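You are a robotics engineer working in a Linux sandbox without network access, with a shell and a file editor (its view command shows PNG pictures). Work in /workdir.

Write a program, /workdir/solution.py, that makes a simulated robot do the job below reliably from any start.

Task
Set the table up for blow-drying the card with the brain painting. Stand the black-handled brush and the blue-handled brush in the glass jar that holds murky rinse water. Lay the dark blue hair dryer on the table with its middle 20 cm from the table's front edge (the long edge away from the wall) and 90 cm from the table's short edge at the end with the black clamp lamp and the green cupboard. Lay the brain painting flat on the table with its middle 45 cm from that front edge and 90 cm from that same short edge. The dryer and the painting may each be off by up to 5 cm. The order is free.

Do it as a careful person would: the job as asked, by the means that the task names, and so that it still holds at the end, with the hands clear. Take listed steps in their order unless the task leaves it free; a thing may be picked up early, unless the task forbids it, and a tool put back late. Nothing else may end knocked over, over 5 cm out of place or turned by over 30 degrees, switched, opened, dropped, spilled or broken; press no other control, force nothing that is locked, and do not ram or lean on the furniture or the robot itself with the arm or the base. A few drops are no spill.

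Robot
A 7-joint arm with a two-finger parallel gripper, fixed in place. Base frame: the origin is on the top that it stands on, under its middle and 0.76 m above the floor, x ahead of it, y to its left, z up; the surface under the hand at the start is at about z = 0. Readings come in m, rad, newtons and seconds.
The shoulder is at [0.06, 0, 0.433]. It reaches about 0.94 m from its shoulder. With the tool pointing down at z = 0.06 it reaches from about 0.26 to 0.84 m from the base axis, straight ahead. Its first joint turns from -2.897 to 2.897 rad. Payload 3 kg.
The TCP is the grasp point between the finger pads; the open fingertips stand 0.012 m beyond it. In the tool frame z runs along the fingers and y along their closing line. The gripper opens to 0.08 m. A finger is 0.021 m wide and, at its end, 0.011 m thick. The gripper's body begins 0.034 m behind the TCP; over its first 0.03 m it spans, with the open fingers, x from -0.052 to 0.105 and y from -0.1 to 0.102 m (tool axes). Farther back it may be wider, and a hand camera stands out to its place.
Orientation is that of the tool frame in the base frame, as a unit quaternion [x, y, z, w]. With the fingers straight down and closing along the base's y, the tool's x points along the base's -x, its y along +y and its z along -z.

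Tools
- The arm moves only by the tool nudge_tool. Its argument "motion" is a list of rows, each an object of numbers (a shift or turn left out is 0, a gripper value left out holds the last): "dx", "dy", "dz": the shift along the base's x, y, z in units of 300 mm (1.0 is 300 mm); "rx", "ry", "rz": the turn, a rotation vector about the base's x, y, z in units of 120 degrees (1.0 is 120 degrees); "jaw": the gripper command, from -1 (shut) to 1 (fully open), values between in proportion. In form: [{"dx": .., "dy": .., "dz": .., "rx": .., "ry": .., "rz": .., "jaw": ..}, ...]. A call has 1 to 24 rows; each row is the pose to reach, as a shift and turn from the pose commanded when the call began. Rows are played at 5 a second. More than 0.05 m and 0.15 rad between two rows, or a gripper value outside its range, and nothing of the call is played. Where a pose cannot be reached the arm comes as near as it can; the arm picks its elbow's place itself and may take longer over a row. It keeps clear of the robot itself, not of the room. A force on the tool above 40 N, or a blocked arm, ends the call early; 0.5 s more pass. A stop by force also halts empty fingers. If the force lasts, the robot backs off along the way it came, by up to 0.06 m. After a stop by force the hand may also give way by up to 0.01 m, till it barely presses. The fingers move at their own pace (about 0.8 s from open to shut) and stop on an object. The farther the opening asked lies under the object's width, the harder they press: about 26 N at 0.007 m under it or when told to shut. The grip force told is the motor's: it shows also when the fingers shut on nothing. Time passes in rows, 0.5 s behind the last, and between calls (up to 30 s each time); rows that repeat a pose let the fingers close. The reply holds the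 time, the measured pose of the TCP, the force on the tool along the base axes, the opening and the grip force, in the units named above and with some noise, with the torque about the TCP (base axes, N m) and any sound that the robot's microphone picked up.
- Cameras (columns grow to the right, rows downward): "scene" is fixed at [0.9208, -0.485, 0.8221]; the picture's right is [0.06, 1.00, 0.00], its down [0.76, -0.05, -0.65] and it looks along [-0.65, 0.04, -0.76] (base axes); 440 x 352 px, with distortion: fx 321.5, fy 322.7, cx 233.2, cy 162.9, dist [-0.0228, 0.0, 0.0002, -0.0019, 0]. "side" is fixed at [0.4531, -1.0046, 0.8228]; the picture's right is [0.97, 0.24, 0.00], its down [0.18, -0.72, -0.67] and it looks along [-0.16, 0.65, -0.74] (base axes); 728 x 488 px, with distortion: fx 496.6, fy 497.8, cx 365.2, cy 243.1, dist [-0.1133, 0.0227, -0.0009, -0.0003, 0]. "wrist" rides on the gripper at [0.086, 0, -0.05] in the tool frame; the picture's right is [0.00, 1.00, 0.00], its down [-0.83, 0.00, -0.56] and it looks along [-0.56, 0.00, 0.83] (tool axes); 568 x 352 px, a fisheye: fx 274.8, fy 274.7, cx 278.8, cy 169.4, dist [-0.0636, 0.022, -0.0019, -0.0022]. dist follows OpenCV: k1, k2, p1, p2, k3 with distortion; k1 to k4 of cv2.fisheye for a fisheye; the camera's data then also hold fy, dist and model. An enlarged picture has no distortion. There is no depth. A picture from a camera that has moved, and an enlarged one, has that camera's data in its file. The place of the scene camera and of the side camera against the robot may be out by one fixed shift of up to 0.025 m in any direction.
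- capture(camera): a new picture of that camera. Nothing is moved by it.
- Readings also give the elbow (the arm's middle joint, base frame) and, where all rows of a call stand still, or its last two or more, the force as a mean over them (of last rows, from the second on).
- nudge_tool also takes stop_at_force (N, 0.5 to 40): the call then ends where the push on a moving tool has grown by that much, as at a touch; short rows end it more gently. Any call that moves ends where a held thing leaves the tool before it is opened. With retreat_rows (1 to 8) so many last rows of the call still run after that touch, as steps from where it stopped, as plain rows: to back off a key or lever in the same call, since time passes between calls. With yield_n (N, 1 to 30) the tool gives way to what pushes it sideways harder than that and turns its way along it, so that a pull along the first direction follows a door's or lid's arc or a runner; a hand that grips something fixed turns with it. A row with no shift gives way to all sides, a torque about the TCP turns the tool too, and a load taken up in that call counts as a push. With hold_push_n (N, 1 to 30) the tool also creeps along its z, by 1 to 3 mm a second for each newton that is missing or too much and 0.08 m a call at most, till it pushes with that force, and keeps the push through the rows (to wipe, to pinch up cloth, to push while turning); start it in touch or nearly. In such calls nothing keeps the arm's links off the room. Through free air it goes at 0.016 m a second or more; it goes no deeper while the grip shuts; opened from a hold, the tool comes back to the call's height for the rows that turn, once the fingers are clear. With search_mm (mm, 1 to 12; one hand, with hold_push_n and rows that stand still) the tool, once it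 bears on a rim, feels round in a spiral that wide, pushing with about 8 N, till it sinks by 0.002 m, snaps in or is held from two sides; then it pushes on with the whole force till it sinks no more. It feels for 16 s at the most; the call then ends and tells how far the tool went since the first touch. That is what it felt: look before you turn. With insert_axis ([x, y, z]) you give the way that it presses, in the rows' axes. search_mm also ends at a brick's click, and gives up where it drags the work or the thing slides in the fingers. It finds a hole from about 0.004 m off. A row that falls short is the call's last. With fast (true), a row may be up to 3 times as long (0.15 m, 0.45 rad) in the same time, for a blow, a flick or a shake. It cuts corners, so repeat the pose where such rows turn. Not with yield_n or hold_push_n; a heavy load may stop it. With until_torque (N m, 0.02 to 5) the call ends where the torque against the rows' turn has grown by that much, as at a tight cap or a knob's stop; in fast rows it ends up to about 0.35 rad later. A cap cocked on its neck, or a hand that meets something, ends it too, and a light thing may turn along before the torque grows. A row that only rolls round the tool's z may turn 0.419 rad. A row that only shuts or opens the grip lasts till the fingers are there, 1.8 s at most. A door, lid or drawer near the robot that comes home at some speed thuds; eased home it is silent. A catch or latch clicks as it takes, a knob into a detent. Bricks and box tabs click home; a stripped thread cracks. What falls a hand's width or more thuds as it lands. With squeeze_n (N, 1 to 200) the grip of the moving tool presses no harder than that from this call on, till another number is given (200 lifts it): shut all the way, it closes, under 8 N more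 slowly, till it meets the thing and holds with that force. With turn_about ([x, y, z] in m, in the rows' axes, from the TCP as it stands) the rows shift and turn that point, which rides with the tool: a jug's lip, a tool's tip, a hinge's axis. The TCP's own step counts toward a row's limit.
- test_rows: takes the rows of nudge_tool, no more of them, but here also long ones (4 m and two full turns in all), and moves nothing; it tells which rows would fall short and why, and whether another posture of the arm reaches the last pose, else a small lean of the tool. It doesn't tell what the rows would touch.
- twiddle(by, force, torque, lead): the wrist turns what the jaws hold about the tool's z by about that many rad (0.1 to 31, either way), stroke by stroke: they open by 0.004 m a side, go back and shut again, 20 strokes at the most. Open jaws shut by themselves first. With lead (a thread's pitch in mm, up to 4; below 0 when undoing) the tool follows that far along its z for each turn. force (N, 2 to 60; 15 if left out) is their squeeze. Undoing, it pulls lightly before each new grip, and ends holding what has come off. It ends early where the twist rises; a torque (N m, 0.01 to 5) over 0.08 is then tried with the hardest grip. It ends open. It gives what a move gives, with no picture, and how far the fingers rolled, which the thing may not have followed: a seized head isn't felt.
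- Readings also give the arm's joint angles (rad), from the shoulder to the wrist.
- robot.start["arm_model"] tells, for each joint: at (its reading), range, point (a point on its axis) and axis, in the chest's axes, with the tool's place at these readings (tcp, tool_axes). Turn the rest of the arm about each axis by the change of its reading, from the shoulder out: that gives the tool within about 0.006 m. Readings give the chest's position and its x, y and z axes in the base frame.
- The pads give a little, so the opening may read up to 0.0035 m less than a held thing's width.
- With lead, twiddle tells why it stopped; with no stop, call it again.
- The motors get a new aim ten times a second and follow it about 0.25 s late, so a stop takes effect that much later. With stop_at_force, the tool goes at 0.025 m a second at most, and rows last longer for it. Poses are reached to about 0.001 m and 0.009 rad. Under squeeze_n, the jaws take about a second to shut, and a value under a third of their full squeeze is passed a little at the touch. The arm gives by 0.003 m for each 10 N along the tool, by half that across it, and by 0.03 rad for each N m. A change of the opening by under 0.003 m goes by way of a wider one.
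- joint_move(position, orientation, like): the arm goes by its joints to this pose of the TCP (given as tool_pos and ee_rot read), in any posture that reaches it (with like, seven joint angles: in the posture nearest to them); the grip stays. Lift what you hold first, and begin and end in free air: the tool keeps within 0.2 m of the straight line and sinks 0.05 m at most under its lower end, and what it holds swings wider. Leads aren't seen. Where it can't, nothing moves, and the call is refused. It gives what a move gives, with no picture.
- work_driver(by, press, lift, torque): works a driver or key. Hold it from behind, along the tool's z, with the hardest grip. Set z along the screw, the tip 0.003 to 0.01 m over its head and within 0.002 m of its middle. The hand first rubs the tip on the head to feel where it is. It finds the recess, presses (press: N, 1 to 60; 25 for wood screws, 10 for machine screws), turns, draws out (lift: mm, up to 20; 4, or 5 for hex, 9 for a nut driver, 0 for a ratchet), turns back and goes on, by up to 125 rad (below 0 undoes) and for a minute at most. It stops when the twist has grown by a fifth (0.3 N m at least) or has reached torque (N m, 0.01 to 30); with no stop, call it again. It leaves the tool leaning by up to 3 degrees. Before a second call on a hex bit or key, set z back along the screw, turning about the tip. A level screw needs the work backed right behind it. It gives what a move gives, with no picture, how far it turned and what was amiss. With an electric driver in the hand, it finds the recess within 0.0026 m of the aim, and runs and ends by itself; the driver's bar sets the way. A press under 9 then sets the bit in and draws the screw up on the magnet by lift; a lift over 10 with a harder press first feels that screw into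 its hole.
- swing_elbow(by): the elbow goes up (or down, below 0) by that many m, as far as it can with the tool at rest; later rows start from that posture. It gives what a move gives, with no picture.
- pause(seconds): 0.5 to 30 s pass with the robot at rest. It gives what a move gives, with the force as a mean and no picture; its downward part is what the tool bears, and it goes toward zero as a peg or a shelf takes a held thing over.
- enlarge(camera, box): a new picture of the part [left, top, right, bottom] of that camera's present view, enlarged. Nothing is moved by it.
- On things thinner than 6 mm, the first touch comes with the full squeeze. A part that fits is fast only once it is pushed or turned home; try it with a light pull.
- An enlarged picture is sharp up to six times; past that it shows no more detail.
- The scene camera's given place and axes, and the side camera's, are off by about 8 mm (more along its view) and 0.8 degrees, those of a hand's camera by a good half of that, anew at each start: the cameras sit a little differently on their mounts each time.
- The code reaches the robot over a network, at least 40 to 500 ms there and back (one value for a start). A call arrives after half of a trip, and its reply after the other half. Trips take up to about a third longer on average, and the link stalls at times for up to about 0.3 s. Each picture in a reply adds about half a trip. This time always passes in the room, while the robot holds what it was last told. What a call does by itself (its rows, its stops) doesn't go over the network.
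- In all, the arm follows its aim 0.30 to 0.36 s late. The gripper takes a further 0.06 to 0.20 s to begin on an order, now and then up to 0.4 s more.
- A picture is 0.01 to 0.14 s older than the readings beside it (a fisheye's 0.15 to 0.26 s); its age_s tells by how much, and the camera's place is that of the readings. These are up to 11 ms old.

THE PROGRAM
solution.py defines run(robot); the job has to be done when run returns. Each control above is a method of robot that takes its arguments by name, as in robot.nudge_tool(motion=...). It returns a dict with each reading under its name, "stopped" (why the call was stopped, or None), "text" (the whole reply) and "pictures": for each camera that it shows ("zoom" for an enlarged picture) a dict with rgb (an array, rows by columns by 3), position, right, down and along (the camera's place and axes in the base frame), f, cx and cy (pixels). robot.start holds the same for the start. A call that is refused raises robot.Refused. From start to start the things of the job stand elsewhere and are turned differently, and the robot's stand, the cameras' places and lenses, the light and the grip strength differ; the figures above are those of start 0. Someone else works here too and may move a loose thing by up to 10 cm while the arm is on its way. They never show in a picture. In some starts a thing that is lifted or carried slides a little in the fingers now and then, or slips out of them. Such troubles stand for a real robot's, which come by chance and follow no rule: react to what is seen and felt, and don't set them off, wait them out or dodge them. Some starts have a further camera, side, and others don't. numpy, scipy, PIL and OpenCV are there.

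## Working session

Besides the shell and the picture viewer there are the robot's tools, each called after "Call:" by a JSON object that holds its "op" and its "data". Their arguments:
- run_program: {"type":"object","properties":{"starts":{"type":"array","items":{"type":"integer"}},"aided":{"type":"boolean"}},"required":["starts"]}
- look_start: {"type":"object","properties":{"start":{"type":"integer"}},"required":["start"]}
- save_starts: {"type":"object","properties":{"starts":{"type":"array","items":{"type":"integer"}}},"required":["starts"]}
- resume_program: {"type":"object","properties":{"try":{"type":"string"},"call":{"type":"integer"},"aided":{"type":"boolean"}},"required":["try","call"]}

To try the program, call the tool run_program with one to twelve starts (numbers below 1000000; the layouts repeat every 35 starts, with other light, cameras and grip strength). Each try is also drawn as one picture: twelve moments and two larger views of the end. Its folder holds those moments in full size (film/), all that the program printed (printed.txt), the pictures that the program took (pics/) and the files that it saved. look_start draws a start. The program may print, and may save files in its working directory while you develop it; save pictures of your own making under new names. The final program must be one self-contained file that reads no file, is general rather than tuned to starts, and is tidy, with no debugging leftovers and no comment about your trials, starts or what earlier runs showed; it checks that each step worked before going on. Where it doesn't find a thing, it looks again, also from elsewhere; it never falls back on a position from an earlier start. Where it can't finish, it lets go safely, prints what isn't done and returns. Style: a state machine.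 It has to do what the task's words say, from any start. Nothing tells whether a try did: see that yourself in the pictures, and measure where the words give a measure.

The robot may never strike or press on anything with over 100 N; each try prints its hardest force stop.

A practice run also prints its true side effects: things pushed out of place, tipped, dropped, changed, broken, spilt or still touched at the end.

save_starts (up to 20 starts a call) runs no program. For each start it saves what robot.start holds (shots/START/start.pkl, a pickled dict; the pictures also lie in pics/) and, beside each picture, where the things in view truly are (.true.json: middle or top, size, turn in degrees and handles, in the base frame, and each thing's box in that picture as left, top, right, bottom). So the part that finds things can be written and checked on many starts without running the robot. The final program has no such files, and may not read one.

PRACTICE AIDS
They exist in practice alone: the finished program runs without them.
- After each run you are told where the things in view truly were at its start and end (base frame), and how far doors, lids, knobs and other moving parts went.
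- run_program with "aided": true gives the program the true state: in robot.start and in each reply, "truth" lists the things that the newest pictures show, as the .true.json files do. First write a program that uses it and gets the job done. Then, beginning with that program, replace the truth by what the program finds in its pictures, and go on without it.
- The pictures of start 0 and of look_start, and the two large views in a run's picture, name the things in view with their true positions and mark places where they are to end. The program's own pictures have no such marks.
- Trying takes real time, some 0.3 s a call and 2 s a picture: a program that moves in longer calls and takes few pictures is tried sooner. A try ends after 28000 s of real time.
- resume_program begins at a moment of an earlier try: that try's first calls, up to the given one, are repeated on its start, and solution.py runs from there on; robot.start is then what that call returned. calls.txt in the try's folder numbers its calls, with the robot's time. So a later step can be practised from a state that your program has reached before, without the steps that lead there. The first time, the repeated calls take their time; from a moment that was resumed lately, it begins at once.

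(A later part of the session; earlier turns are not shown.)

```bash
cd /workdir; cat > dump.py <<'E'
import pickle,json,glob,numpy as np
for s in range(40):
    d=pickle.load(open(f'shots/{s}/start.pkl','rb'))
    T={}
    for f in glob.glob(f'shots/{s}/pics/*.true.json'):
        for t in json.load(open(f))['things']: T[t['name']]=t
    print(s,list(d['pictures']),d['tool_pos'],d['ee_rot'],[ (c,p['rgb'].shape[:2],round(p['f']),np.round(p['position'],2).tolist()) for c,p in d['pictures'].items()])
    for n,t in sorted(T.items()):
        print('    ',n,t.get('centre',t.get('top')),t.get('size'),t.get('yaw'),t.get('handles',''),t.get('corners',''))
E
python3 dump.py
```

```text
0 ['scene', 'wrist', 'side'] [-0.0275, -0.4792, 0.339] [0.0, 1.0, 0.0, 0.0] [('scene', (352, 440), 322, [0.92, -0.48, 0.82]), ('wrist', (352, 568), 275, [-0.11, -0.48, 0.39]), ('side', (488, 728), 497, [0.45, -1.0, 0.82])]
     brain painting [0.553, -0.32, 0.001] None None  [[0.624, -0.317, 0.001], [0.553, -0.248, 0.001], [0.482, -0.323, 0.001], [0.553, -0.391, 0.004]]
     flat brush [0.368, -0.552, 0.004] [0.192, 0.008, 0.008] -45.0  
     hair dryer [0.492, -0.438, 0.046] [0.217, 0.234, 0.092] 66.0 [[0.546, -0.393, 0.023]] 
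     paint-stained table middle [0.438, -0.368, 0.0] [0.4, 0.34] -45.0  
     rinse water jar [0.14, -0.453, 0.053] [0.08, 0.08, 0.105] -116.0  
     round brush [0.255, -0.674, 0.004] [0.168, 0.008, 0.008] 161.0  
     work table front strip [0.265, -0.654, 0.0] [1.52, 0.22] -45.0  
1 ['scene', 'wrist', 'side'] [0.4167, -0.2485, 0.4255] [0.0, 1.0, 0.0, 0.0] [('scene', (352, 440), 366, [0.71, -0.81, 0.86]), ('wrist', (352, 568), 275, [0.33, -0.25, 0.48]), ('side', (488, 728), 509, [-0.32, -0.6, 0.86])]
     black lamp head [0.442, -0.039, 0.422] None None [[0.414, -0.067, 0.422]] 
     brain painting [0.553, -0.32, 0.001] None None  [[0.624, -0.317, 0.001], [0.553, -0.248, 0.001], [0.482, -0.323, 0.001], [0.553, -0.391, 0.004]]
     cool shot button [0.49, -0.426, 0.031] None None  
     dryer filter lid [0.392, -0.407, 0.047] None None [[0.382, -0.408, 0.011]] 
     flat brush [0.261, -0.404, 0.004] [0.192, 0.008, 0.008] -92.0  
     hair dryer [0.52, -0.44, 0.046] [0.217, 0.234, 0.092] 133.0 [[0.501, -0.373, 0.023]] 
     indigo paint pan [0.516, -0.128, 0.008] [0.021, 0.032, 0.01] -43.0  
     paint-stained table middle [0.438, -0.368, 0.0] [0.4, 0.34] -45.0  
     rinse water jar [0.016, -0.469, 0.053] [0.08, 0.08, 0.105] -43.0  
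     round brush [0.198, -0.628, 0.004] [0.168, 0.008, 0.008] -36.0  
     sap green paint pan [0.552, -0.161, 0.008] [0.021, 0.032, 0.01] -43.0  
     violet paint pan [0.534, -0.145, 0.008] [0.021, 0.032, 0.01] -43.0  
     white lamp head [0.846, -0.311, 0.442] None None [[0.817, -0.339, 0.442]] 
     work table front strip [0.265, -0.654, 0.0] [1.52, 0.22] -45.0  
2 ['scene', 'wrist', 'side'] [0.2012, 0.3487, 0.3192] [0.0, 1.0, 0.0, 0.0] [('scene', (352, 440), 427, [0.24, -0.58, 0.89]), ('wrist', (352, 568), 275, [0.11, 0.35, 0.37]), ('side', (488, 728), 398, [0.78, 0.62, 0.89])]
     black lamp head [-0.102, 0.301, 0.422] None None [[-0.074, 0.272, 0.422]] 
     brain painting [0.179, 0.412, 0.001] None None  [[0.176, 0.483, 0.001], [0.107, 0.411, 0.001], [0.182, 0.34, 0.001], [0.25, 0.412, 0.004]]
     burnt sienna paint pan [0.037, 0.429, 0.008] [0.021, 0.032, 0.01] 47.0  
     cool shot button [0.293, 0.334, 0.031] None None  
     dryer filter lid [0.303, 0.433, 0.047] None None [[0.301, 0.443, 0.011]] 
     flat brush [0.41, 0.226, 0.004] [0.192, 0.008, 0.008] 45.0  
     hair dryer [0.281, 0.302, 0.046] [0.217, 0.234, 0.092] 48.0 [[0.346, 0.328, 0.023]] 
     lamp black paint pan [0.053, 0.447, 0.008] [0.021, 0.032, 0.01] 47.0  
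     olive green paint pan [0.103, 0.5, 0.008] [0.021, 0.032, 0.01] 47.0  
     paint-stained table middle [0.226, 0.297, 0.0] [0.4, 0.34] 45.0  
     rinse water jar [0.285, -0.196, 0.053] [0.08, 0.08, 0.105] 21.0  
     round brush [0.709, 0.219, 0.004] [0.168, 0.008, 0.008] -135.0  
     sap green paint pan [0.02, 0.411, 0.008] [0.021, 0.032, 0.01] 47.0  
     viridian paint pan [0.086, 0.482, 0.008] [0.021, 0.032, 0.01] 47.0  
     work table front strip [0.513, 0.124, 0.0] [1.52, 0.22] 45.0  
     yellow ochre paint pan [0.12, 0.518, 0.008] [0.021, 0.032, 0.01] 47.0  
3 ['scene', 'wrist', 'side'] [0.1333, -0.4314, 0.3451] [0.0, 1.0, 0.0, 0.0] [('scene', (352, 440), 322, [0.94, -0.58, 0.86]), ('wrist', (352, 568), 275, [0.05, -0.43, 0.4]), ('side', (488, 728), 572, [0.46, -1.23, 0.65])]
     brain painting [0.553, -0.32, 0.001] None None  [[0.624, -0.317, 0.001], [0.553, -0.248, 0.001], [0.482, -0.323, 0.001], [0.553, -0.391, 0.004]]
     flat brush [0.343, -0.337, 0.004] [0.192, 0.008, 0.008] 119.0  
     hair dryer [0.553, -0.605, 0.046] [0.217, 0.234, 0.092] -130.0 [[0.489, -0.632, 0.023]] 
     paint-stained table middle [0.439, -0.368, 0.0] [0.4, 0.34] -45.0  
     rinse water jar [0.027, -0.511, 0.053] [0.08, 0.08, 0.105] -161.0  
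     round brush [0.248, -0.673, 0.004] [0.168, 0.008, 0.008] 106.0  
     work table front strip [0.265, -0.654, 0.0] [1.52, 0.22] -45.0  
4 ['scene', 'wrist', 'side'] [0.3486, -0.3967, 0.4181] [0.0, 1.0, 0.0, 0.0] [('scene', (352, 440), 362, [0.84, -0.93, 0.75]), ('wrist', (352, 568), 275, [0.26, -0.4, 0.47]), ('side', (488, 728), 582, [-0.26, -0.92, 0.75])]
     black lamp head [0.442, -0.039, 0.422] None None [[0.414, -0.067, 0.422]] 
     brain painting [0.553, -0.32, 0.001] None None  [[0.624, -0.317, 0.001], [0.553, -0.248, 0.001], [0.482, -0.323, 0.001], [0.553, -0.391, 0.004]]
     dryer filter lid [0.463, -0.58, 0.047] None None [[0.458, -0.588, 0.011]] 
     dryer heat switch [0.51, -0.473, 0.041] None None [[0.51, -0.473, 0.043]] 
     dryer speed switch [0.515, -0.493, 0.045] None None [[0.515, -0.492, 0.046]] 
     flat brush [0.368, -0.552, 0.004] [0.192, 0.008, 0.008] -45.0  
     hair dryer [0.57, -0.502, 0.046] [0.217, 0.234, 0.092] -176.0 [[0.506, -0.475, 0.023]] 
     paint-stained table middle [0.438, -0.368, 0.0] [0.4, 0.34] -45.0  
     rinse water jar [0.087, -0.317, 0.053] [0.08, 0.08, 0.105] 87.0  
     round brush [0.223, -0.604, 0.004] [0.168, 0.008, 0.008] 0.0  
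     work table front strip [0.265, -0.654, 0.0] [1.52, 0.22] -45.0  
5 ['scene', 'wrist', 'side'] [0.2622, -0.3976, 0.3196] [0.0, 1.0, 0.0, 0.0] [('scene', (352, 440), 342, [0.94, -0.86, 0.71]), ('wrist', (352, 568), 275, [0.18, -0.4, 0.37]), ('side', (488, 728), 519, [-0.21, -1.0, 0.69])]
     black lamp head [0.442, -0.039, 0.422] None None [[0.414, -0.067, 0.422]] 
     brain painting [0.553, -0.32, 0.001] None None  [[0.624, -0.317, 0.001], [0.553, -0.248, 0.001], [0.482, -0.323, 0.001], [0.553, -0.391, 0.004]]
     cool shot button [0.546, -0.523, 0.031] None None  
     dryer filter lid [0.461, -0.575, 0.047] None None [[0.454, -0.582, 0.01]] 
     dryer heat switch [0.522, -0.475, 0.041] None None [[0.522, -0.475, 0.042]] 
     dryer speed switch [0.525, -0.495, 0.045] None None [[0.525, -0.495, 0.046]] 
     flat brush [0.308, -0.404, 0.004] [0.192, 0.008, 0.008] 180.0  
     hair dryer [0.578, -0.512, 0.047] [0.217, 0.234, 0.092] 176.0 [[0.519, -0.476, 0.023]] 
     paint-stained table middle [0.439, -0.368, 0.0] [0.4, 0.34] -45.0  
     rinse water jar [-0.001, -0.356, 0.053] [0.08, 0.08, 0.105] -135.0  
     round brush [0.446, -0.72, 0.004] [0.168, 0.008, 0.008] 95.0  
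     work table front strip [0.265, -0.654, 0.0] [1.52, 0.22] -45.0  
6 ['scene', 'wrist', 'side'] [0.2631, -0.4607, 0.362] [0.0, 1.0, 0.0, 0.0] [('scene', (352, 440), 416, [0.12, -1.18, 0.63]), ('wrist', (352, 568), 275, [0.18, -0.46, 0.41]), ('side', (488, 728), 436, [0.74, -0.81, 0.89])]
     brain painting [0.553, -0.32, 0.001] None None  [[0.624, -0.317, 0.001], [0.553, -0.248, 0.001], [0.482, -0.323, 0.001], [0.553, -0.391, 0.004]]
     flat brush [0.368, -0.551, 0.004] [0.192, 0.008, 0.008] -45.0  
     hair dryer [0.589, -0.516, 0.046] [0.217, 0.234, 0.092] 47.0 [[0.654, -0.492, 0.023]] 
     paint-stained table middle [0.439, -0.368, 0.0] [0.4, 0.34] -45.0  
     rinse water jar [0.158, -0.564, 0.053] [0.08, 0.08, 0.105] -156.0  
     round brush [0.263, -0.725, 0.004] [0.168, 0.008, 0.008] -140.0  
     work table front strip [0.265, -0.654, 0.0] [1.52, 0.22] -45.0  
7 ['scene', 'wrist', 'side'] [0.4126, -0.2555, 0.3651] [0.0, 1.0, 0.0, 0.0] [('scene', (352, 440), 377, [-0.44, -0.75, 0.69]), ('wrist', (352, 568), 275, [0.33, -0.26, 0.41]), ('side', (488, 728), 498, [0.66, -1.21, 0.69])]
     black lamp head [0.442, -0.039, 0.422] None None [[0.414, -0.067, 0.422]] 
     blank card [0.392, -0.074, 0.0] None None  [[0.4, -0.003, 0.0], [0.321, -0.067, 0.0], [0.385, -0.146, 0.0], [0.464, -0.082, 0.0]]
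     brain painting [0.553, -0.32, 0.001] None None  [[0.624, -0.317, 0.001], [0.553, -0.248, 0.001], [0.482, -0.323, 0.001], [0.553, -0.391, 0.004]]
     burnt sienna paint pan [0.57, -0.178, 0.008] [0.021, 0.032, 0.01] -43.0  
     cobalt blue paint pan [0.54, -0.102, 0.008] [0.021, 0.032, 0.01] -43.0  
     flat brush [0.299, -0.382, 0.004] [0.192, 0.008, 0.008] -179.0  
     hair dryer [0.561, -0.725, 0.046] [0.217, 0.234, 0.092] 49.0 [[0.626, -0.699, 0.023]] 
     indigo paint pan [0.516, -0.128, 0.008] [0.021, 0.032, 0.01] -43.0  
     lamp black paint pan [0.588, -0.195, 0.008] [0.021, 0.032, 0.01] -43.0  
     paint-stained table middle [0.439, -0.368, 0.0] [0.4, 0.34] -45.0  
     rinse water jar [0.011, -0.429, 0.053] [0.08, 0.08, 0.105] -6.0  
     round brush [0.245, -0.624, 0.004] [0.168, 0.008, 0.008] 79.0  
     sap green paint pan [0.552, -0.161, 0.008] [0.021, 0.032, 0.01] -43.0  
     speckled paint box [0.561, -0.165, 0.009] [0.145, 0.106, 0.017] -43.0  
     violet paint pan [0.534, -0.144, 0.008] [0.021, 0.032, 0.01] -43.0  
     work table front strip [0.265, -0.654, 0.0] [1.52, 0.22] -45.0  
8 ['scene', 'wrist', 'side'] [0.4154, -0.2507, 0.3534] [0.0, 1.0, 0.0, 0.0] [('scene', (352, 440), 391, [0.29, -1.01, 0.9]), ('wrist', (352, 568), 275, [0.33, -0.25, 0.4]), ('side', (488, 728), 464, [-0.32, -0.42, 0.9])]
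     black lamp head [0.442, -0.039, 0.422] None None [[0.414, -0.067, 0.422]] 
     blank card [0.392, -0.074, 0.0] None None  [[0.4, -0.003, 0.0], [0.321, -0.067, 0.0], [0.385, -0.146, 0.0], [0.464, -0.082, 0.0]]
     brain painting [0.553, -0.32, 0.001] None None  [[0.624, -0.317, 0.001], [0.553, -0.248, 0.001], [0.482, -0.323, 0.001], [0.553, -0.391, 0.004]]
     burnt sienna paint pan [0.57, -0.178, 0.008] [0.021, 0.032, 0.01] -43.0  
     dryer filter lid [0.547, -0.446, 0.047] None None [[0.548, -0.436, 0.011]] 
     flat brush [0.396, -0.338, 0.004] [0.192, 0.008, 0.008] -1.0  
     hair dryer [0.493, -0.567, 0.046] [0.217, 0.234, 0.092] 34.0 [[0.563, -0.559, 0.023]] 
     indigo paint pan [0.516, -0.128, 0.008] [0.021, 0.032, 0.01] -43.0  
     lamp black paint pan [0.588, -0.195, 0.008] [0.021, 0.032, 0.01] -43.0  
     paint-stained table middle [0.439, -0.368, 0.0] [0.4, 0.34] -45.0  
     rinse water jar [-0.01, -0.477, 0.053] [0.08, 0.08, 0.105] -101.0  
     round brush [0.371, -0.704, 0.004] [0.168, 0.008, 0.008] -32.0  
     sap green paint pan [0.552, -0.161, 0.008] [0.021, 0.032, 0.01] -43.0  
     speckled paint box [0.561, -0.165, 0.009] [0.145, 0.106, 0.017] -43.0  
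     violet paint pan [0.534, -0.144, 0.008] [0.021, 0.032, 0.01] -43.0  
     work table front strip [0.265, -0.654, 0.0] [1.52, 0.22] -45.0  
9 ['scene', 'wrist', 'side'] [-0.0756, -0.5509, 0.362] [0.0, 1.0, 0.0, 0.0] [('scene', (352, 440), 409, [0.73, -1.0, 0.84]), ('wrist', (352, 568), 275, [-0.16, -0.55, 0.41]), ('side', (488, 728), 593, [1.38, -1.09, 1.35])]
     brain painting [0.552, -0.317, 0.001] None None  [[0.623, -0.308, 0.001], [0.546, -0.246, 0.001], [0.481, -0.326, 0.001], [0.558, -0.388, 0.004]]
     flat brush [0.259, -0.392, 0.004] [0.192, 0.008, 0.008] 110.0  
     hair dryer [0.588, -0.481, 0.051] [0.217, 0.234, 0.092] 100.0 [[0.609, -0.414, 0.03]] 
     paint-stained table middle [0.439, -0.368, 0.0] [0.4, 0.34] -45.0  
     rinse water jar [0.098, -0.53, 0.053] [0.08, 0.08, 0.105] -71.0  
     round brush [0.27, -0.573, 0.004] [0.168, 0.008, 0.008] -48.0  
     work table front strip [0.265, -0.654, 0.0] [1.52, 0.22] -45.0  
10 ['scene', 'wrist', 'side'] [0.3793, -0.2659, 0.3835] [0.0, 1.0, 0.0, 0.0] [('scene', (352, 440), 373, [0.82, -0.9, 0.71]), ('wrist', (352, 568), 275, [0.29, -0.27, 0.43]), ('side', (488, 728), 565, [-0.13, -0.79, 0.94])]
     black lamp head [0.442, -0.039, 0.422] None None [[0.414, -0.067, 0.422]] 
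     blank card [0.392, -0.074, 0.0] None None  [[0.4, -0.003, 0.0], [0.321, -0.067, 0.0], [0.385, -0.146, 0.0], [0.464, -0.082, 0.0]]
     brain painting [0.553, -0.32, 0.001] None None  [[0.624, -0.317, 0.001], [0.553, -0.248, 0.001], [0.482, -0.323, 0.001], [0.553, -0.391, 0.004]]
     burnt sienna paint pan [0.57, -0.178, 0.008] [0.021, 0.032, 0.01] -43.0  
     dryer heat switch [0.5, -0.48, 0.041] None None [[0.499, -0.479, 0.042]] 
     dryer speed switch [0.517, -0.49, 0.045] None None [[0.517, -0.489, 0.046]] 
     flat brush [0.277, -0.344, 0.004] [0.192, 0.008, 0.008] 75.0  
     hair dryer [0.563, -0.457, 0.046] [0.217, 0.234, 0.092] -131.0 [[0.498, -0.483, 0.023]] 
     indigo paint pan [0.516, -0.128, 0.008] [0.021, 0.032, 0.01] -43.0  
     paint-stained table middle [0.439, -0.368, 0.0] [0.4, 0.34] -45.0  
     rinse water jar [0.079, -0.346, 0.053] [0.08, 0.08, 0.105] 103.0  
     round brush [0.168, -0.597, 0.004] [0.168, 0.008, 0.008] -127.0  
     sap green paint pan [0.552, -0.161, 0.008] [0.021, 0.032, 0.01] -43.0  
     speckled paint box [0.561, -0.165, 0.009] [0.145, 0.106, 0.017] -43.0  
     violet paint pan [0.534, -0.144, 0.008] [0.021, 0.032, 0.01] -43.0  
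     work table front strip [0.265, -0.654, 0.0] [1.52, 0.22] -45.0  
11 ['scene', 'wrist', 'side'] [0.2751, -0.4806, 0.3665] [0.0, 1.0, 0.0, 0.0] [('scene', (352, 440), 360, [0.73, -0.15, 0.96]), ('wrist', (352, 568), 275, [0.19, -0.48, 0.42]), ('side', (488, 728), 593, [0.29, -1.23, 1.16])]
     brain painting [0.553, -0.32, 0.001] None None  [[0.624, -0.317, 0.001], [0.553, -0.248, 0.001], [0.482, -0.323, 0.001], [0.553, -0.391, 0.004]]
     dryer filter lid [0.529, -0.566, 0.047] None None [[0.532, -0.575, 0.011]] 
     flat brush [0.39, -0.564, 0.004] [0.192, 0.008, 0.008] -28.0  
     hair dryer [0.533, -0.433, 0.046] [0.217, 0.234, 0.092] -124.0 [[0.472, -0.467, 0.023]] 
     paint-stained table middle [0.439, -0.368, 0.0] [0.4, 0.34] -45.0  
     rinse water jar [0.052, -0.39, 0.053] [0.08, 0.08, 0.105] 49.0  
     round brush [0.128, -0.597, 0.004] [0.168, 0.008, 0.008] 52.0  
     work table front strip [0.265, -0.654, 0.0] [1.52, 0.22] -45.0  
12 ['scene', 'wrist', 'side'] [0.3651, -0.2308, 0.3551] [0.0, 1.0, 0.0, 0.0] [('scene', (352, 440), 284, [0.74, -0.67, 0.94]), ('wrist', (352, 568), 275, [0.28, -0.23, 0.4]), ('side', (488, 728), 532, [-0.14, -0.9, 0.8])]
     black lamp head [0.442, -0.039, 0.422] None None [[0.414, -0.067, 0.422]] 
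     blank card [0.392, -0.074, 0.0] None None  [[0.4, -0.003, 0.0], [0.321, -0.067, 0.0], [0.385, -0.146, 0.0], [0.464, -0.082, 0.0]]
     brain painting [0.553, -0.32, 0.001] None None  [[0.624, -0.317, 0.001], [0.553, -0.248, 0.001], [0.482, -0.323, 0.001], [0.553, -0.391, 0.004]]
     burnt sienna paint pan [0.57, -0.178, 0.008] [0.021, 0.032, 0.01] -43.0  
     cobalt blue paint pan [0.54, -0.102, 0.008] [0.021, 0.032, 0.01] -43.0  
     flat brush [0.368, -0.551, 0.004] [0.192, 0.008, 0.008] -45.0  
     hair dryer [0.543, -0.482, 0.046] [0.217, 0.234, 0.092] -26.0 [[0.585, -0.538, 0.023]] 
     indigo paint pan [0.516, -0.128, 0.008] [0.021, 0.032, 0.01] -43.0  
< truncated lines 159-329 >
....08, 0.08, 0.105] -173.0  
     round brush [0.228, -0.665, 0.004] [0.168, 0.008, 0.008] 101.0  
     work table front strip [0.265, -0.654, 0.0] [1.52, 0.22] -45.0  
28 ['scene', 'wrist', 'side'] [0.6334, -0.2241, 0.397] [0.0, 1.0, 0.0, 0.0] [('scene', (352, 440), 365, [-0.28, -0.91, 0.68]), ('wrist', (352, 568), 275, [0.55, -0.22, 0.45]), ('side', (488, 728), 474, [0.86, -0.95, 0.68])]
     black lamp head [0.442, -0.039, 0.422] None None [[0.414, -0.067, 0.422]] 
     bottle cap [0.728, -0.014, 0.099] [0.028, 0.028, 0.016] -30.0  
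     brain painting [0.553, -0.32, 0.001] None None  [[0.624, -0.317, 0.001], [0.553, -0.248, 0.001], [0.482, -0.323, 0.001], [0.553, -0.391, 0.004]]
     flat brush [0.25, -0.405, 0.004] [0.192, 0.008, 0.008] 106.0  
     hair dryer [0.58, -0.512, 0.046] [0.217, 0.234, 0.092] 122.0 [[0.574, -0.443, 0.023]] 
     lime green paint pan [0.666, -0.219, 0.008] [0.021, 0.032, 0.01] -43.0  
     olive green paint pan [0.641, -0.244, 0.008] [0.021, 0.032, 0.01] -43.0  
     paint-stained table middle [0.439, -0.368, 0.0] [0.4, 0.34] -45.0  
     rinse water jar [-0.009, -0.426, 0.053] [0.08, 0.08, 0.105] -6.0  
     round brush [0.181, -0.597, 0.004] [0.168, 0.008, 0.008] -128.0  
     turquoise paint pan [0.648, -0.202, 0.008] [0.021, 0.032, 0.01] -43.0  
     viridian paint pan [0.623, -0.228, 0.008] [0.021, 0.032, 0.01] -43.0  
     white lamp head [0.846, -0.311, 0.442] None None [[0.818, -0.339, 0.442]] 
     work table front strip [0.265, -0.654, 0.0] [1.52, 0.22] -45.0  
     yellow ochre paint pan [0.659, -0.261, 0.008] [0.021, 0.032, 0.01] -43.0  
29 ['scene', 'wrist', 'side'] [-0.0406, -0.409, 0.4055] [0.0, 1.0, 0.0, 0.0] [('scene', (352, 440), 421, [0.02, -1.07, 0.76]), ('wrist', (352, 568), 275, [-0.13, -0.41, 0.46]), ('side', (488, 728), 472, [0.7, -0.86, 0.88])]
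     brain painting [0.553, -0.32, 0.001] None None  [[0.624, -0.317, 0.001], [0.553, -0.248, 0.001], [0.482, -0.323, 0.001], [0.553, -0.391, 0.004]]
     flat brush [0.329, -0.443, 0.004] [0.192, 0.008, 0.008] -48.0  
     hair dryer [0.586, -0.486, 0.046] [0.217, 0.234, 0.092] -48.0 [[0.604, -0.553, 0.023]] 
     paint-stained table middle [0.439, -0.368, 0.0] [0.4, 0.34] -45.0  
     rinse water jar [0.141, -0.472, 0.053] [0.08, 0.08, 0.105] -104.0  
     round brush [0.25, -0.767, 0.004] [0.168, 0.008, 0.008] -18.0  
     work table front strip [0.265, -0.654, 0.0] [1.52, 0.22] -45.0  
30 ['scene', 'wrist', 'side'] [0.3723, -0.2458, 0.3589] [0.0, 1.0, 0.0, 0.0] [('scene', (352, 440), 344, [0.96, -0.77, 0.71]), ('wrist', (352, 568), 275, [0.29, -0.25, 0.41]), ('side', (488, 728), 481, [-0.07, -0.86, 0.82])]
     black lamp head [0.442, -0.039, 0.422] None None [[0.414, -0.067, 0.422]] 
     blank card [0.392, -0.074, 0.0] None None  [[0.4, -0.003, 0.0], [0.321, -0.067, 0.0], [0.385, -0.146, 0.0], [0.464, -0.082, 0.0]]
     brain painting [0.553, -0.32, 0.001] None None  [[0.624, -0.317, 0.001], [0.553, -0.248, 0.001], [0.482, -0.323, 0.001], [0.553, -0.391, 0.004]]
     burnt sienna paint pan [0.57, -0.178, 0.008] [0.021, 0.032, 0.01] -43.0  
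     cobalt blue paint pan [0.54, -0.102, 0.008] [0.021, 0.032, 0.01] -43.0  
     flat brush [0.349, -0.446, 0.004] [0.192, 0.008, 0.008] -96.0  
     hair dryer [0.572, -0.546, 0.046] [0.217, 0.234, 0.092] 47.0 [[0.637, -0.522, 0.023]] 
     indigo paint pan [0.516, -0.128, 0.008] [0.021, 0.032, 0.01] -43.0  
     lamp black paint pan [0.588, -0.195, 0.008] [0.021, 0.032, 0.01] -43.0  
     paint-stained table middle [0.439, -0.368, 0.0] [0.4, 0.34] -45.0  
     rinse water jar [0.154, -0.592, 0.053] [0.08, 0.08, 0.105] -98.0  
     round brush [0.323, -0.776, 0.004] [0.168, 0.008, 0.008] -161.0  
     sap green paint pan [0.552, -0.161, 0.008] [0.021, 0.032, 0.01] -43.0  
     speckled paint box [0.561, -0.165, 0.009] [0.145, 0.106, 0.017] -43.0  
     violet paint pan [0.534, -0.144, 0.008] [0.021, 0.032, 0.01] -43.0  
     work table front strip [0.265, -0.654, 0.0] [1.52, 0.22] -45.0  
31 ['scene', 'wrist', 'side'] [0.6423, -0.1973, 0.3527] [0.0, 1.0, 0.0, 0.0] [('scene', (352, 440), 348, [-0.05, -1.04, 0.68]), ('wrist', (352, 568), 275, [0.56, -0.2, 0.4]), ('side', (488, 728), 420, [1.04, -0.74, 0.68])]
     black lamp head [0.442, -0.039, 0.422] None None [[0.414, -0.067, 0.422]] 
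     bottle cap [0.675, 0.039, 0.099] [0.028, 0.028, 0.016] -30.0  
     brain painting [0.553, -0.32, 0.001] None None  [[0.624, -0.317, 0.001], [0.553, -0.248, 0.001], [0.482, -0.323, 0.001], [0.553, -0.391, 0.004]]
     flat brush [0.281, -0.43, 0.004] [0.192, 0.008, 0.008] -163.0  
     grey paint pan [0.612, -0.169, 0.008] [0.021, 0.032, 0.01] -43.0  
     hair dryer [0.606, -0.546, 0.046] [0.217, 0.234, 0.092] -37.0 [[0.637, -0.608, 0.023]] 
     lime green paint pan [0.665, -0.219, 0.008] [0.021, 0.032, 0.01] -43.0  
     paint-stained table middle [0.438, -0.368, 0.0] [0.4, 0.34] -45.0  
     rinse water jar [0.073, -0.337, 0.053] [0.08, 0.08, 0.105] -86.0  
     round brush [0.385, -0.725, 0.004] [0.168, 0.008, 0.008] 31.0  
     turquoise paint pan [0.647, -0.202, 0.008] [0.021, 0.032, 0.01] -43.0  
     viridian paint pan [0.623, -0.228, 0.008] [0.021, 0.032, 0.01] -43.0  
     white lamp head [0.846, -0.311, 0.442] None None [[0.817, -0.339, 0.442]] 
     work table front strip [0.265, -0.654, 0.0] [1.52, 0.22] -45.0  
32 ['scene', 'wrist', 'side'] [0.0611, -0.4622, 0.3554] [0.0, 1.0, 0.0, 0.0] [('scene', (352, 440), 448, [0.59, -1.14, 0.72]), ('wrist', (352, 568), 275, [-0.03, -0.46, 0.41]), ('side', (488, 728), 523, [1.13, -0.8, 1.1])]
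     brain painting [0.553, -0.32, 0.001] None None  [[0.624, -0.317, 0.001], [0.553, -0.248, 0.001], [0.482, -0.323, 0.001], [0.553, -0.391, 0.004]]
     flat brush [0.294, -0.333, 0.004] [0.192, 0.008, 0.008] -13.0  
     hair dryer [0.529, -0.579, 0.046] [0.217, 0.234, 0.092] 64.0 [[0.584, -0.537, 0.023]] 
     paint-stained table middle [0.439, -0.368, 0.0] [0.4, 0.34] -45.0  
     rinse water jar [0.012, -0.523, 0.053] [0.08, 0.08, 0.105] 155.0  
     round brush [0.184, -0.67, 0.004] [0.168, 0.008, 0.008] -84.0  
     work table front strip [0.265, -0.654, 0.0] [1.52, 0.22] -45.0  
33 ['scene', 'wrist', 'side'] [0.6622, -0.112, 0.3955] [0.0, 1.0, 0.0, 0.0] [('scene', (352, 440), 338, [-0.25, -0.59, 0.88]), ('wrist', (352, 568), 275, [0.58, -0.11, 0.45]), ('side', (488, 728), 432, [0.94, -0.32, 0.95])]
     black lamp head [0.442, -0.039, 0.422] None None [[0.414, -0.067, 0.422]] 
     black paint bottle [0.728, -0.014, 0.052] [0.037, 0.037, 0.103] -30.0  
     bottle cap [0.675, 0.039, 0.099] [0.028, 0.028, 0.016] -30.0  
     brain painting [0.553, -0.32, 0.001] None None  [[0.624, -0.317, 0.001], [0.553, -0.248, 0.001], [0.482, -0.323, 0.001], [0.553, -0.391, 0.004]]
     flat brush [0.246, -0.379, 0.004] [0.192, 0.008, 0.008] 21.0  
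     hair dryer [0.525, -0.51, 0.046] [0.217, 0.234, 0.092] 84.0 [[0.563, -0.451, 0.023]] 
     paint-stained table middle [0.439, -0.368, 0.0] [0.4, 0.34] -45.0  
     red oxide paint bottle [0.781, -0.067, 0.052] [0.037, 0.037, 0.103] -44.0  
     rinse water jar [0.019, -0.444, 0.053] [0.08, 0.08, 0.105] 163.0  
     round brush [0.238, -0.645, 0.004] [0.168, 0.008, 0.008] 103.0  
     speckled paint box lid [0.636, -0.083, 0.009] None None [[0.671, -0.045, 0.014]] 
     teal paint bottle [0.675, 0.039, 0.052] [0.037, 0.037, 0.103] -30.0  
     white lamp head [0.846, -0.311, 0.442] None None [[0.818, -0.339, 0.442]] 
     work table front strip [0.265, -0.654, 0.0] [1.52, 0.22] -45.0  
34 ['scene', 'wrist', 'side'] [0.3443, -0.3079, 0.3859] [0.0, 1.0, 0.0, 0.0] [('scene', (352, 440), 438, [1.18, -0.99, 0.99]), ('wrist', (352, 568), 275, [0.26, -0.31, 0.44]), ('side', (488, 728), 568, [0.44, -1.16, 0.79])]
     black lamp head [0.442, -0.039, 0.422] None None [[0.414, -0.067, 0.422]] 
     brain painting [0.553, -0.32, 0.001] None None  [[0.624, -0.317, 0.001], [0.553, -0.248, 0.001], [0.482, -0.323, 0.001], [0.553, -0.391, 0.004]]
     flat brush [0.357, -0.459, 0.004] [0.192, 0.008, 0.008] -126.0  
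     hair dryer [0.656, -0.53, 0.046] [0.217, 0.234, 0.092] 45.0 [[0.722, -0.509, 0.023]] 
     paint-stained table middle [0.439, -0.368, 0.0] [0.4, 0.34] -45.0  
     rinse water jar [0.02, -0.338, 0.053] [0.08, 0.08, 0.105] 105.0  
     round brush [0.111, -0.479, 0.004] [0.168, 0.008, 0.008] 24.0  
     work table front strip [0.265, -0.654, 0.0] [1.52, 0.22] -45.0  
35 ['scene', 'wrist', 'side'] [0.1952, -0.3592, 0.3431] [-0.001, 1.0, 0.0, 0.0] [('scene', (352, 440), 489, [0.83, -1.24, 0.91]), ('wrist', (352, 568), 275, [0.11, -0.36, 0.39]), ('side', (488, 728), 552, [0.14, -1.08, 0.72])]
     black lamp head [0.442, -0.039, 0.422] None None [[0.414, -0.067, 0.422]] 
     brain painting [0.553, -0.32, 0.001] None None  [[0.624, -0.317, 0.001], [0.553, -0.248, 0.001], [0.482, -0.323, 0.001], [0.553, -0.391, 0.004]]
     cool shot button [0.493, -0.404, 0.031] None None  
     dryer filter lid [0.472, -0.306, 0.047] None None [[0.467, -0.297, 0.011]] 
     dryer speed switch [0.526, -0.393, 0.045] None None [[0.526, -0.393, 0.046]] 
     flat brush [0.368, -0.551, 0.004] [0.192, 0.008, 0.008] -45.0  
     hair dryer [0.492, -0.438, 0.046] [0.217, 0.234, 0.092] 66.0 [[0.546, -0.393, 0.023]] 
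     rinse water jar [0.14, -0.452, 0.053] [0.08, 0.08, 0.105] -116.0  
     round brush [0.256, -0.674, 0.004] [0.168, 0.008, 0.008] 161.0  
     work table front strip [0.265, -0.654, 0.0] [1.52, 0.22] -45.0  
36 ['scene', 'wrist', 'side'] [0.5214, -0.203, 0.3541] [-0.001, 1.0, 0.0, 0.0] [('scene', (352, 440), 336, [0.92, -0.7, 0.74]), ('wrist', (352, 568), 275, [0.44, -0.2, 0.4]), ('side', (488, 728), 559, [-0.51, -0.3, 0.67])]
     black lamp head [0.442, -0.039, 0.422] None None [[0.414, -0.067, 0.422]] 
     brain painting [0.553, -0.32, 0.001] None None  [[0.624, -0.317, 0.001], [0.553, -0.248, 0.001], [0.482, -0.323, 0.001], [0.553, -0.391, 0.004]]
     burnt sienna paint pan [0.57, -0.178, 0.008] [0.021, 0.032, 0.01] -43.0  
     crimson paint pan [0.576, -0.135, 0.008] [0.021, 0.032, 0.01] -43.0  
     flat brush [0.261, -0.404, 0.004] [0.192, 0.008, 0.008] -92.0  
     hair dryer [0.521, -0.44, 0.046] [0.217, 0.234, 0.092] 133.0 [[0.501, -0.373, 0.023]] 
     indigo paint pan [0.516, -0.128, 0.008] [0.021, 0.032, 0.01] -43.0  
     lamp black paint pan [0.588, -0.195, 0.008] [0.021, 0.032, 0.01] -43.0  
     paint-stained table middle [0.439, -0.368, 0.0] [0.4, 0.34] -45.0  
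     rinse water jar [0.016, -0.469, 0.053] [0.08, 0.08, 0.105] -43.0  
     round brush [0.198, -0.628, 0.004] [0.168, 0.008, 0.008] -36.0  
     sap green paint pan [0.552, -0.161, 0.008] [0.021, 0.032, 0.01] -43.0  
     speckled paint box [0.561, -0.165, 0.009] [0.145, 0.106, 0.017] -43.0  
     violet paint pan [0.534, -0.144, 0.008] [0.021, 0.032, 0.01] -43.0  
     white lamp head [0.846, -0.311, 0.442] None None [[0.818, -0.339, 0.442]] 
     work table front strip [0.265, -0.654, 0.0] [1.52, 0.22] -45.0  
37 ['scene', 'wrist', 'side'] [0.5287, 0.1523, 0.3717] [0.0, 1.0, 0.0, 0.0] [('scene', (352, 440), 332, [0.56, 0.78, 0.89]), ('wrist', (352, 568), 275, [0.44, 0.15, 0.42]), ('side', (488, 728), 520, [0.23, -0.54, 0.93])]
     brain painting [0.179, 0.412, 0.001] None None  [[0.176, 0.483, 0.001], [0.107, 0.411, 0.001], [0.182, 0.34, 0.001], [0.25, 0.412, 0.004]]
     dryer heat switch [0.345, 0.324, 0.041] None None [[0.345, 0.324, 0.042]] 
     dryer speed switch [0.327, 0.334, 0.045] None None [[0.327, 0.334, 0.046]] 
     flat brush [0.41, 0.226, 0.004] [0.192, 0.008, 0.008] 45.0  
     hair dryer [0.281, 0.302, 0.046] [0.217, 0.234, 0.092] 48.0 [[0.346, 0.328, 0.023]] 
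     paint-stained table middle [0.226, 0.297, 0.0] [0.4, 0.34] 45.0  
     rinse water jar [0.285, -0.196, 0.053] [0.08, 0.08, 0.105] 21.0  
     round brush [0.709, 0.219, 0.004] [0.168, 0.008, 0.008] -135.0  
     work table front strip [0.513, 0.124, 0.0] [1.52, 0.22] 45.0  
38 ['scene', 'wrist', 'side'] [0.536, -0.1614, 0.4008] [-0.001, 1.0, 0.0, 0.0] [('scene', (352, 440), 357, [0.93, -0.9, 0.72]), ('wrist', (352, 568), 275, [0.45, -0.16, 0.45]), ('side', (488, 728), 593, [-0.4, -0.83, 1.17])]
     black lamp head [0.442, -0.039, 0.422] None None [[0.414, -0.067, 0.422]] 
     bottle cap [0.675, 0.039, 0.099] [0.028, 0.028, 0.016] -30.0  
     brain painting [0.553, -0.32, 0.001] None None  [[0.624, -0.317, 0.001], [0.553, -0.248, 0.001], [0.482, -0.323, 0.001], [0.553, -0.391, 0.004]]
     burnt sienna paint pan [0.57, -0.178, 0.008] [0.021, 0.032, 0.01] -43.0  
     crimson paint pan [0.576, -0.135, 0.008] [0.021, 0.032, 0.01] -43.0  
     flat brush [0.343, -0.337, 0.004] [0.192, 0.008, 0.008] 119.0  
     hair dryer [0.553, -0.605, 0.046] [0.217, 0.234, 0.092] -130.0 [[0.489, -0.632, 0.023]] 
     indigo paint pan [0.516, -0.128, 0.008] [0.021, 0.032, 0.01] -43.0  
     paint-stained table middle [0.439, -0.368, 0.0] [0.4, 0.34] -45.0  
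     rinse water jar [0.027, -0.511, 0.053] [0.08, 0.08, 0.105] -161.0  
     round brush [0.248, -0.673, 0.004] [0.168, 0.008, 0.008] 106.0  
     sap green paint pan [0.552, -0.161, 0.008] [0.021, 0.032, 0.01] -43.0  
     violet paint pan [0.534, -0.144, 0.008] [0.021, 0.032, 0.01] -43.0  
     white lamp head [0.846, -0.311, 0.442] None None [[0.818, -0.339, 0.442]] 
     work table front strip [0.265, -0.654, 0.0] [1.52, 0.22] -45.0  
39 ['scene', 'wrist', 'side'] [0.3232, -0.3573, 0.3223] [0.0, 1.0, 0.0, 0.0] [('scene', (352, 440), 489, [-0.67, -0.67, 1.02]), ('wrist', (352, 568), 275, [0.24, -0.36, 0.37]), ('side', (488, 728), 570, [0.24, -1.02, 0.9])]
     black lamp head [0.442, -0.039, 0.422] None None [[0.414, -0.067, 0.422]] 
     blank card [0.392, -0.074, 0.0] None None  [[0.4, -0.003, 0.0], [0.321, -0.067, 0.0], [0.385, -0.146, 0.0], [0.464, -0.082, 0.0]]
     brain painting [0.553, -0.32, 0.001] None None  [[0.624, -0.317, 0.001], [0.553, -0.248, 0.001], [0.482, -0.323, 0.001], [0.553, -0.391, 0.004]]
     burnt sienna paint pan [0.57, -0.178, 0.008] [0.021, 0.032, 0.01] -43.0  
     dryer filter lid [0.463, -0.58, 0.047] None None [[0.458, -0.588, 0.011]] 
     dryer heat switch [0.51, -0.473, 0.041] None None [[0.51, -0.472, 0.043]] 
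     dryer speed switch [0.515, -0.492, 0.045] None None [[0.515, -0.492, 0.046]] 
     flat brush [0.368, -0.551, 0.004] [0.192, 0.008, 0.008] -45.0  
     hair dryer [0.571, -0.502, 0.046] [0.217, 0.234, 0.092] -176.0 [[0.506, -0.474, 0.023]] 
     indigo paint pan [0.516, -0.128, 0.008] [0.021, 0.032, 0.01] -43.0  
     paint-stained table middle [0.439, -0.368, 0.0] [0.4, 0.34] -45.0  
     rinse water jar [0.087, -0.317, 0.053] [0.08, 0.08, 0.105] 88.0  
     round brush [0.224, -0.604, 0.004] [0.168, 0.008, 0.008] 0.0  
     sap green paint pan [0.552, -0.161, 0.008] [0.021, 0.032, 0.01] -43.0  
     violet paint pan [0.534, -0.144, 0.008] [0.021, 0.032, 0.01] -43.0  
     work table front strip [0.265, -0.654, 0.0] [1.52, 0.22] -45.0  
```

```bash
cd /workdir; cat > dump.py <<'E'
import pickle,json,glob,numpy as np
for s in range(35):
    d=pickle.load(open(f'shots/{s}/start.pkl','rb'))
    T={}
    for f in glob.glob(f'shots/{s}/pics/*.true.json'):
        for t in json.load(open(f))['things']: T[t['name']]=t
    o=[]
    st=T['work table front strip']
    a=np.radians(st['yaw']);u=np.array([np.cos(a),np.sin(a)]);v=np.array([-u[1],u[0]])
    org=np.array(st['top'][:2])-0.76*u-0.14*v
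    for n in ['brain painting','flat brush','round brush','hair dryer','rinse water jar']:
        t=T.get(n)
        if t is None: o.append('none');continue
        c=np.array(t['centre'][:2])-org
        o.append('%s %.2f %.2f %4d'%(n[:2],c@u,c@v,((t.get('yaw',0)-st['yaw'])+180)%360-180))
    print(s,len(d['pictures']),st['top'][:2],st['yaw'],' | '.join(o), T['hair dryer']['centre'][2])
E
python3 dump.py
python3 - <<'E'
from PIL import Image
for k,rng in enumerate([range(0,12),range(12,24),range(24,36)]):
    M=Image.new('RGB',(440*4,352*3))
    for i,s in enumerate(rng):
        M.paste(Image.open(f'/workdir/shots/{s}/pics/000_scene.png'),(440*(i%4),352*(i//4)))
    M.save(f'/tmp/scene{k}.png')
E
```

```text
0 3 [0.265, -0.654] -45.0 br 0.73 0.58   45 | fl 0.76 0.28    0 | ro 0.77 0.12 -154 | ha 0.77 0.45  111 | ri 0.53 0.19  -71 0.046
1 3 [0.265, -0.654] -45.0 br 0.73 0.58   45 | fl 0.58 0.31  -47 | ro 0.69 0.11    9 | ha 0.79 0.47  178 | ri 0.45 0.09    2 0.046
2 3 [0.513, 0.124] 45.0 br 0.73 0.58  -45 | fl 0.76 0.28    0 | ro 0.97 0.07 -180 | ha 0.72 0.43    3 | ri 0.37 0.07  -24 0.046
3 3 [0.265, -0.654] -45.0 br 0.73 0.58   45 | fl 0.59 0.42  164 | ro 0.76 0.11  151 | ha 0.93 0.38  -85 | ri 0.49 0.07 -116 0.046
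4 3 [0.265, -0.654] -45.0 br 0.73 0.58   45 | fl 0.76 0.28    0 | ro 0.69 0.15   45 | ha 0.87 0.46 -131 | ri 0.40 0.25  132 0.046
5 3 [0.265, -0.654] -45.0 br 0.73 0.58   45 | fl 0.61 0.35 -135 | ro 0.93 0.22  140 | ha 0.88 0.46 -139 | ri 0.36 0.16  -90 0.047
6 3 [0.265, -0.654] -45.0 br 0.73 0.58   45 | fl 0.76 0.29    0 | ro 0.81 0.09  -95 | ha 0.89 0.47   92 | ri 0.62 0.13 -111 0.046
7 3 [0.265, -0.654] -45.0 br 0.73 0.58   45 | fl 0.59 0.36 -134 | ro 0.72 0.15  124 | ha 1.02 0.30   94 | ri 0.42 0.12   39 0.046
8 3 [0.265, -0.654] -45.0 br 0.73 0.58   45 | fl 0.63 0.46   44 | ro 0.87 0.18   13 | ha 0.86 0.36   79 | ri 0.44 0.07  -56 0.046
9 3 [0.265, -0.654] -45.0 br 0.72 0.58   45 | fl 0.57 0.32  155 | ro 0.71 0.20   -3 | ha 0.87 0.49  145 | ri 0.55 0.11  -26 0.051
10 3 [0.265, -0.654] -45.0 br 0.73 0.58   45 | fl 0.55 0.37  120 | ro 0.65 0.11  -82 | ha 0.83 0.49  -86 | ri 0.41 0.23  148 0.046
11 3 [0.265, -0.654] -45.0 br 0.73 0.58   45 | fl 0.78 0.29   17 | ro 0.62 0.08   97 | ha 0.79 0.49  -79 | ri 0.42 0.18   94 0.046
12 3 [0.265, -0.654] -45.0 br 0.73 0.58   45 | fl 0.76 0.29    0 | ro 0.58 0.26  142 | ha 0.83 0.46   19 | ri 0.37 0.18  107 0.046
13 3 [0.265, -0.654] -45.0 br 0.73 0.58   45 | fl 0.64 0.29   16 | ro 0.77 0.21  -25 | ha 0.80 0.48  168 | ri 0.38 0.14   16 0.071
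14 3 [0.265, -0.654] -45.0 br 0.73 0.58   45 | fl 0.64 0.36   19 | ro 0.72 0.11  120 | ha 0.91 0.46  174 | ri 0.57 0.20   51 0.046
15 3 [0.265, -0.654] -45.0 br 0.73 0.58   45 | fl 0.56 0.37  -23 | ro 0.81 0.18  -66 | ha 0.91 0.43  142 | ri 0.63 0.06   82 0.046
16 3 [0.513, 0.124] 45.0 br 0.73 0.58  -45 | fl 0.62 0.29 -133 | ro 0.80 0.17    0 | ha 0.92 0.32  100 | ri 0.34 0.11    0 0.046
17 3 [0.265, -0.654] -45.0 br 0.73 0.58   45 | fl 0.62 0.48  118 | ro 0.68 0.22 -162 | ha 1.03 0.32   92 | ri 0.45 0.12 -175 0.046
18 3 [0.265, -0.654] -45.0 br 0.73 0.58   45 | fl 0.63 0.39 -110 | ro 0.97 0.18  -32 | ha 0.88 0.45    8 | ri 0.48 0.22   37 0.046
19 3 [0.513, 0.124] 45.0 br 0.73 0.58  -45 | fl 0.71 0.42 -171 | ro 0.81 0.07   11 | ha 0.95 0.42  -85 | ri 0.37 0.08   52 0.046
20 3 [0.265, -0.654] -45.0 br 0.73 0.58   45 | fl 0.71 0.42  -39 | ro 0.84 0.14  -77 | ha 1.06 0.27   88 | ri 0.48 0.18  -65 0.046
21 3 [0.513, 0.124] 45.0 br 0.73 0.58  -45 | fl 0.73 0.29  170 | ro 0.75 0.06   37 | ha 0.67 0.46   -7 | ri 0.56 0.08 -128 0.046
22 3 [0.265, -0.654] -45.0 br 0.73 0.58   45 | fl 0.69 0.41   89 | ro 0.86 0.14 -134 | ha 0.91 0.50   79 | ri 0.63 0.17  -63 0.046
23 3 [0.265, -0.654] -45.0 br 0.73 0.58   45 | fl 0.76 0.28    0 | ro 0.68 0.16  101 | ha 0.93 0.50  -90 | ri 0.56 0.09 -140 0.046
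24 3 [0.265, -0.654] -45.0 br 0.73 0.58   45 | fl 0.71 0.30  -82 | ro 0.80 0.22  103 | ha 0.91 0.49  -93 | ri 0.58 0.22  112 0.046
25 3 [0.265, -0.654] -45.0 br 0.73 0.58   45 | fl 0.53 0.32  100 | ro 0.94 0.13  -20 | ha 0.87 0.44  176 | ri 0.58 0.07   88 0.046
26 3 [0.513, 0.124] 45.0 br 0.73 0.58  -45 | fl 0.66 0.35  113 | ro 0.80 0.10 -143 | ha 1.06 0.28   34 | ri 0.53 0.17   26 0.046
27 3 [0.265, -0.654] -45.0 br 0.73 0.58   45 | fl 0.63 0.46 -113 | ro 0.74 0.11  146 | ha 0.91 0.50  173 | ri 0.56 0.09 -128 0.046
28 3 [0.265, -0.654] -45.0 br 0.73 0.58   45 | fl 0.57 0.31  151 | ro 0.66 0.12  -83 | ha 0.88 0.46  167 | ri 0.41 0.11   39 0.046
29 3 [0.265, -0.654] -45.0 br 0.73 0.58   45 | fl 0.66 0.33   -3 | ro 0.83 0.05   27 | ha 0.87 0.49   -3 | ri 0.54 0.18  -59 0.046
30 3 [0.265, -0.654] -45.0 br 0.73 0.58   45 | fl 0.67 0.35  -51 | ro 0.89 0.09 -116 | ha 0.90 0.43   92 | ri 0.64 0.11  -53 0.046
31 3 [0.265, -0.654] -45.0 br 0.73 0.58   45 | fl 0.61 0.31 -118 | ro 0.90 0.17   76 | ha 0.92 0.46    8 | ri 0.40 0.23  -41 0.046
32 3 [0.265, -0.654] -45.0 br 0.73 0.58   45 | fl 0.55 0.39   32 | ro 0.71 0.07  -39 | ha 0.89 0.38  109 | ri 0.49 0.05 -160 0.046
33 3 [0.265, -0.654] -45.0 br 0.73 0.58   45 | fl 0.55 0.32   66 | ro 0.73 0.13  148 | ha 0.84 0.43  129 | ri 0.44 0.11 -152 0.046
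34 3 [0.265, -0.654] -45.0 br 0.73 0.58   45 | fl 0.69 0.34  -81 | ro 0.53 0.15   69 | ha 0.95 0.50   90 | ri 0.36 0.19  150 0.046
```

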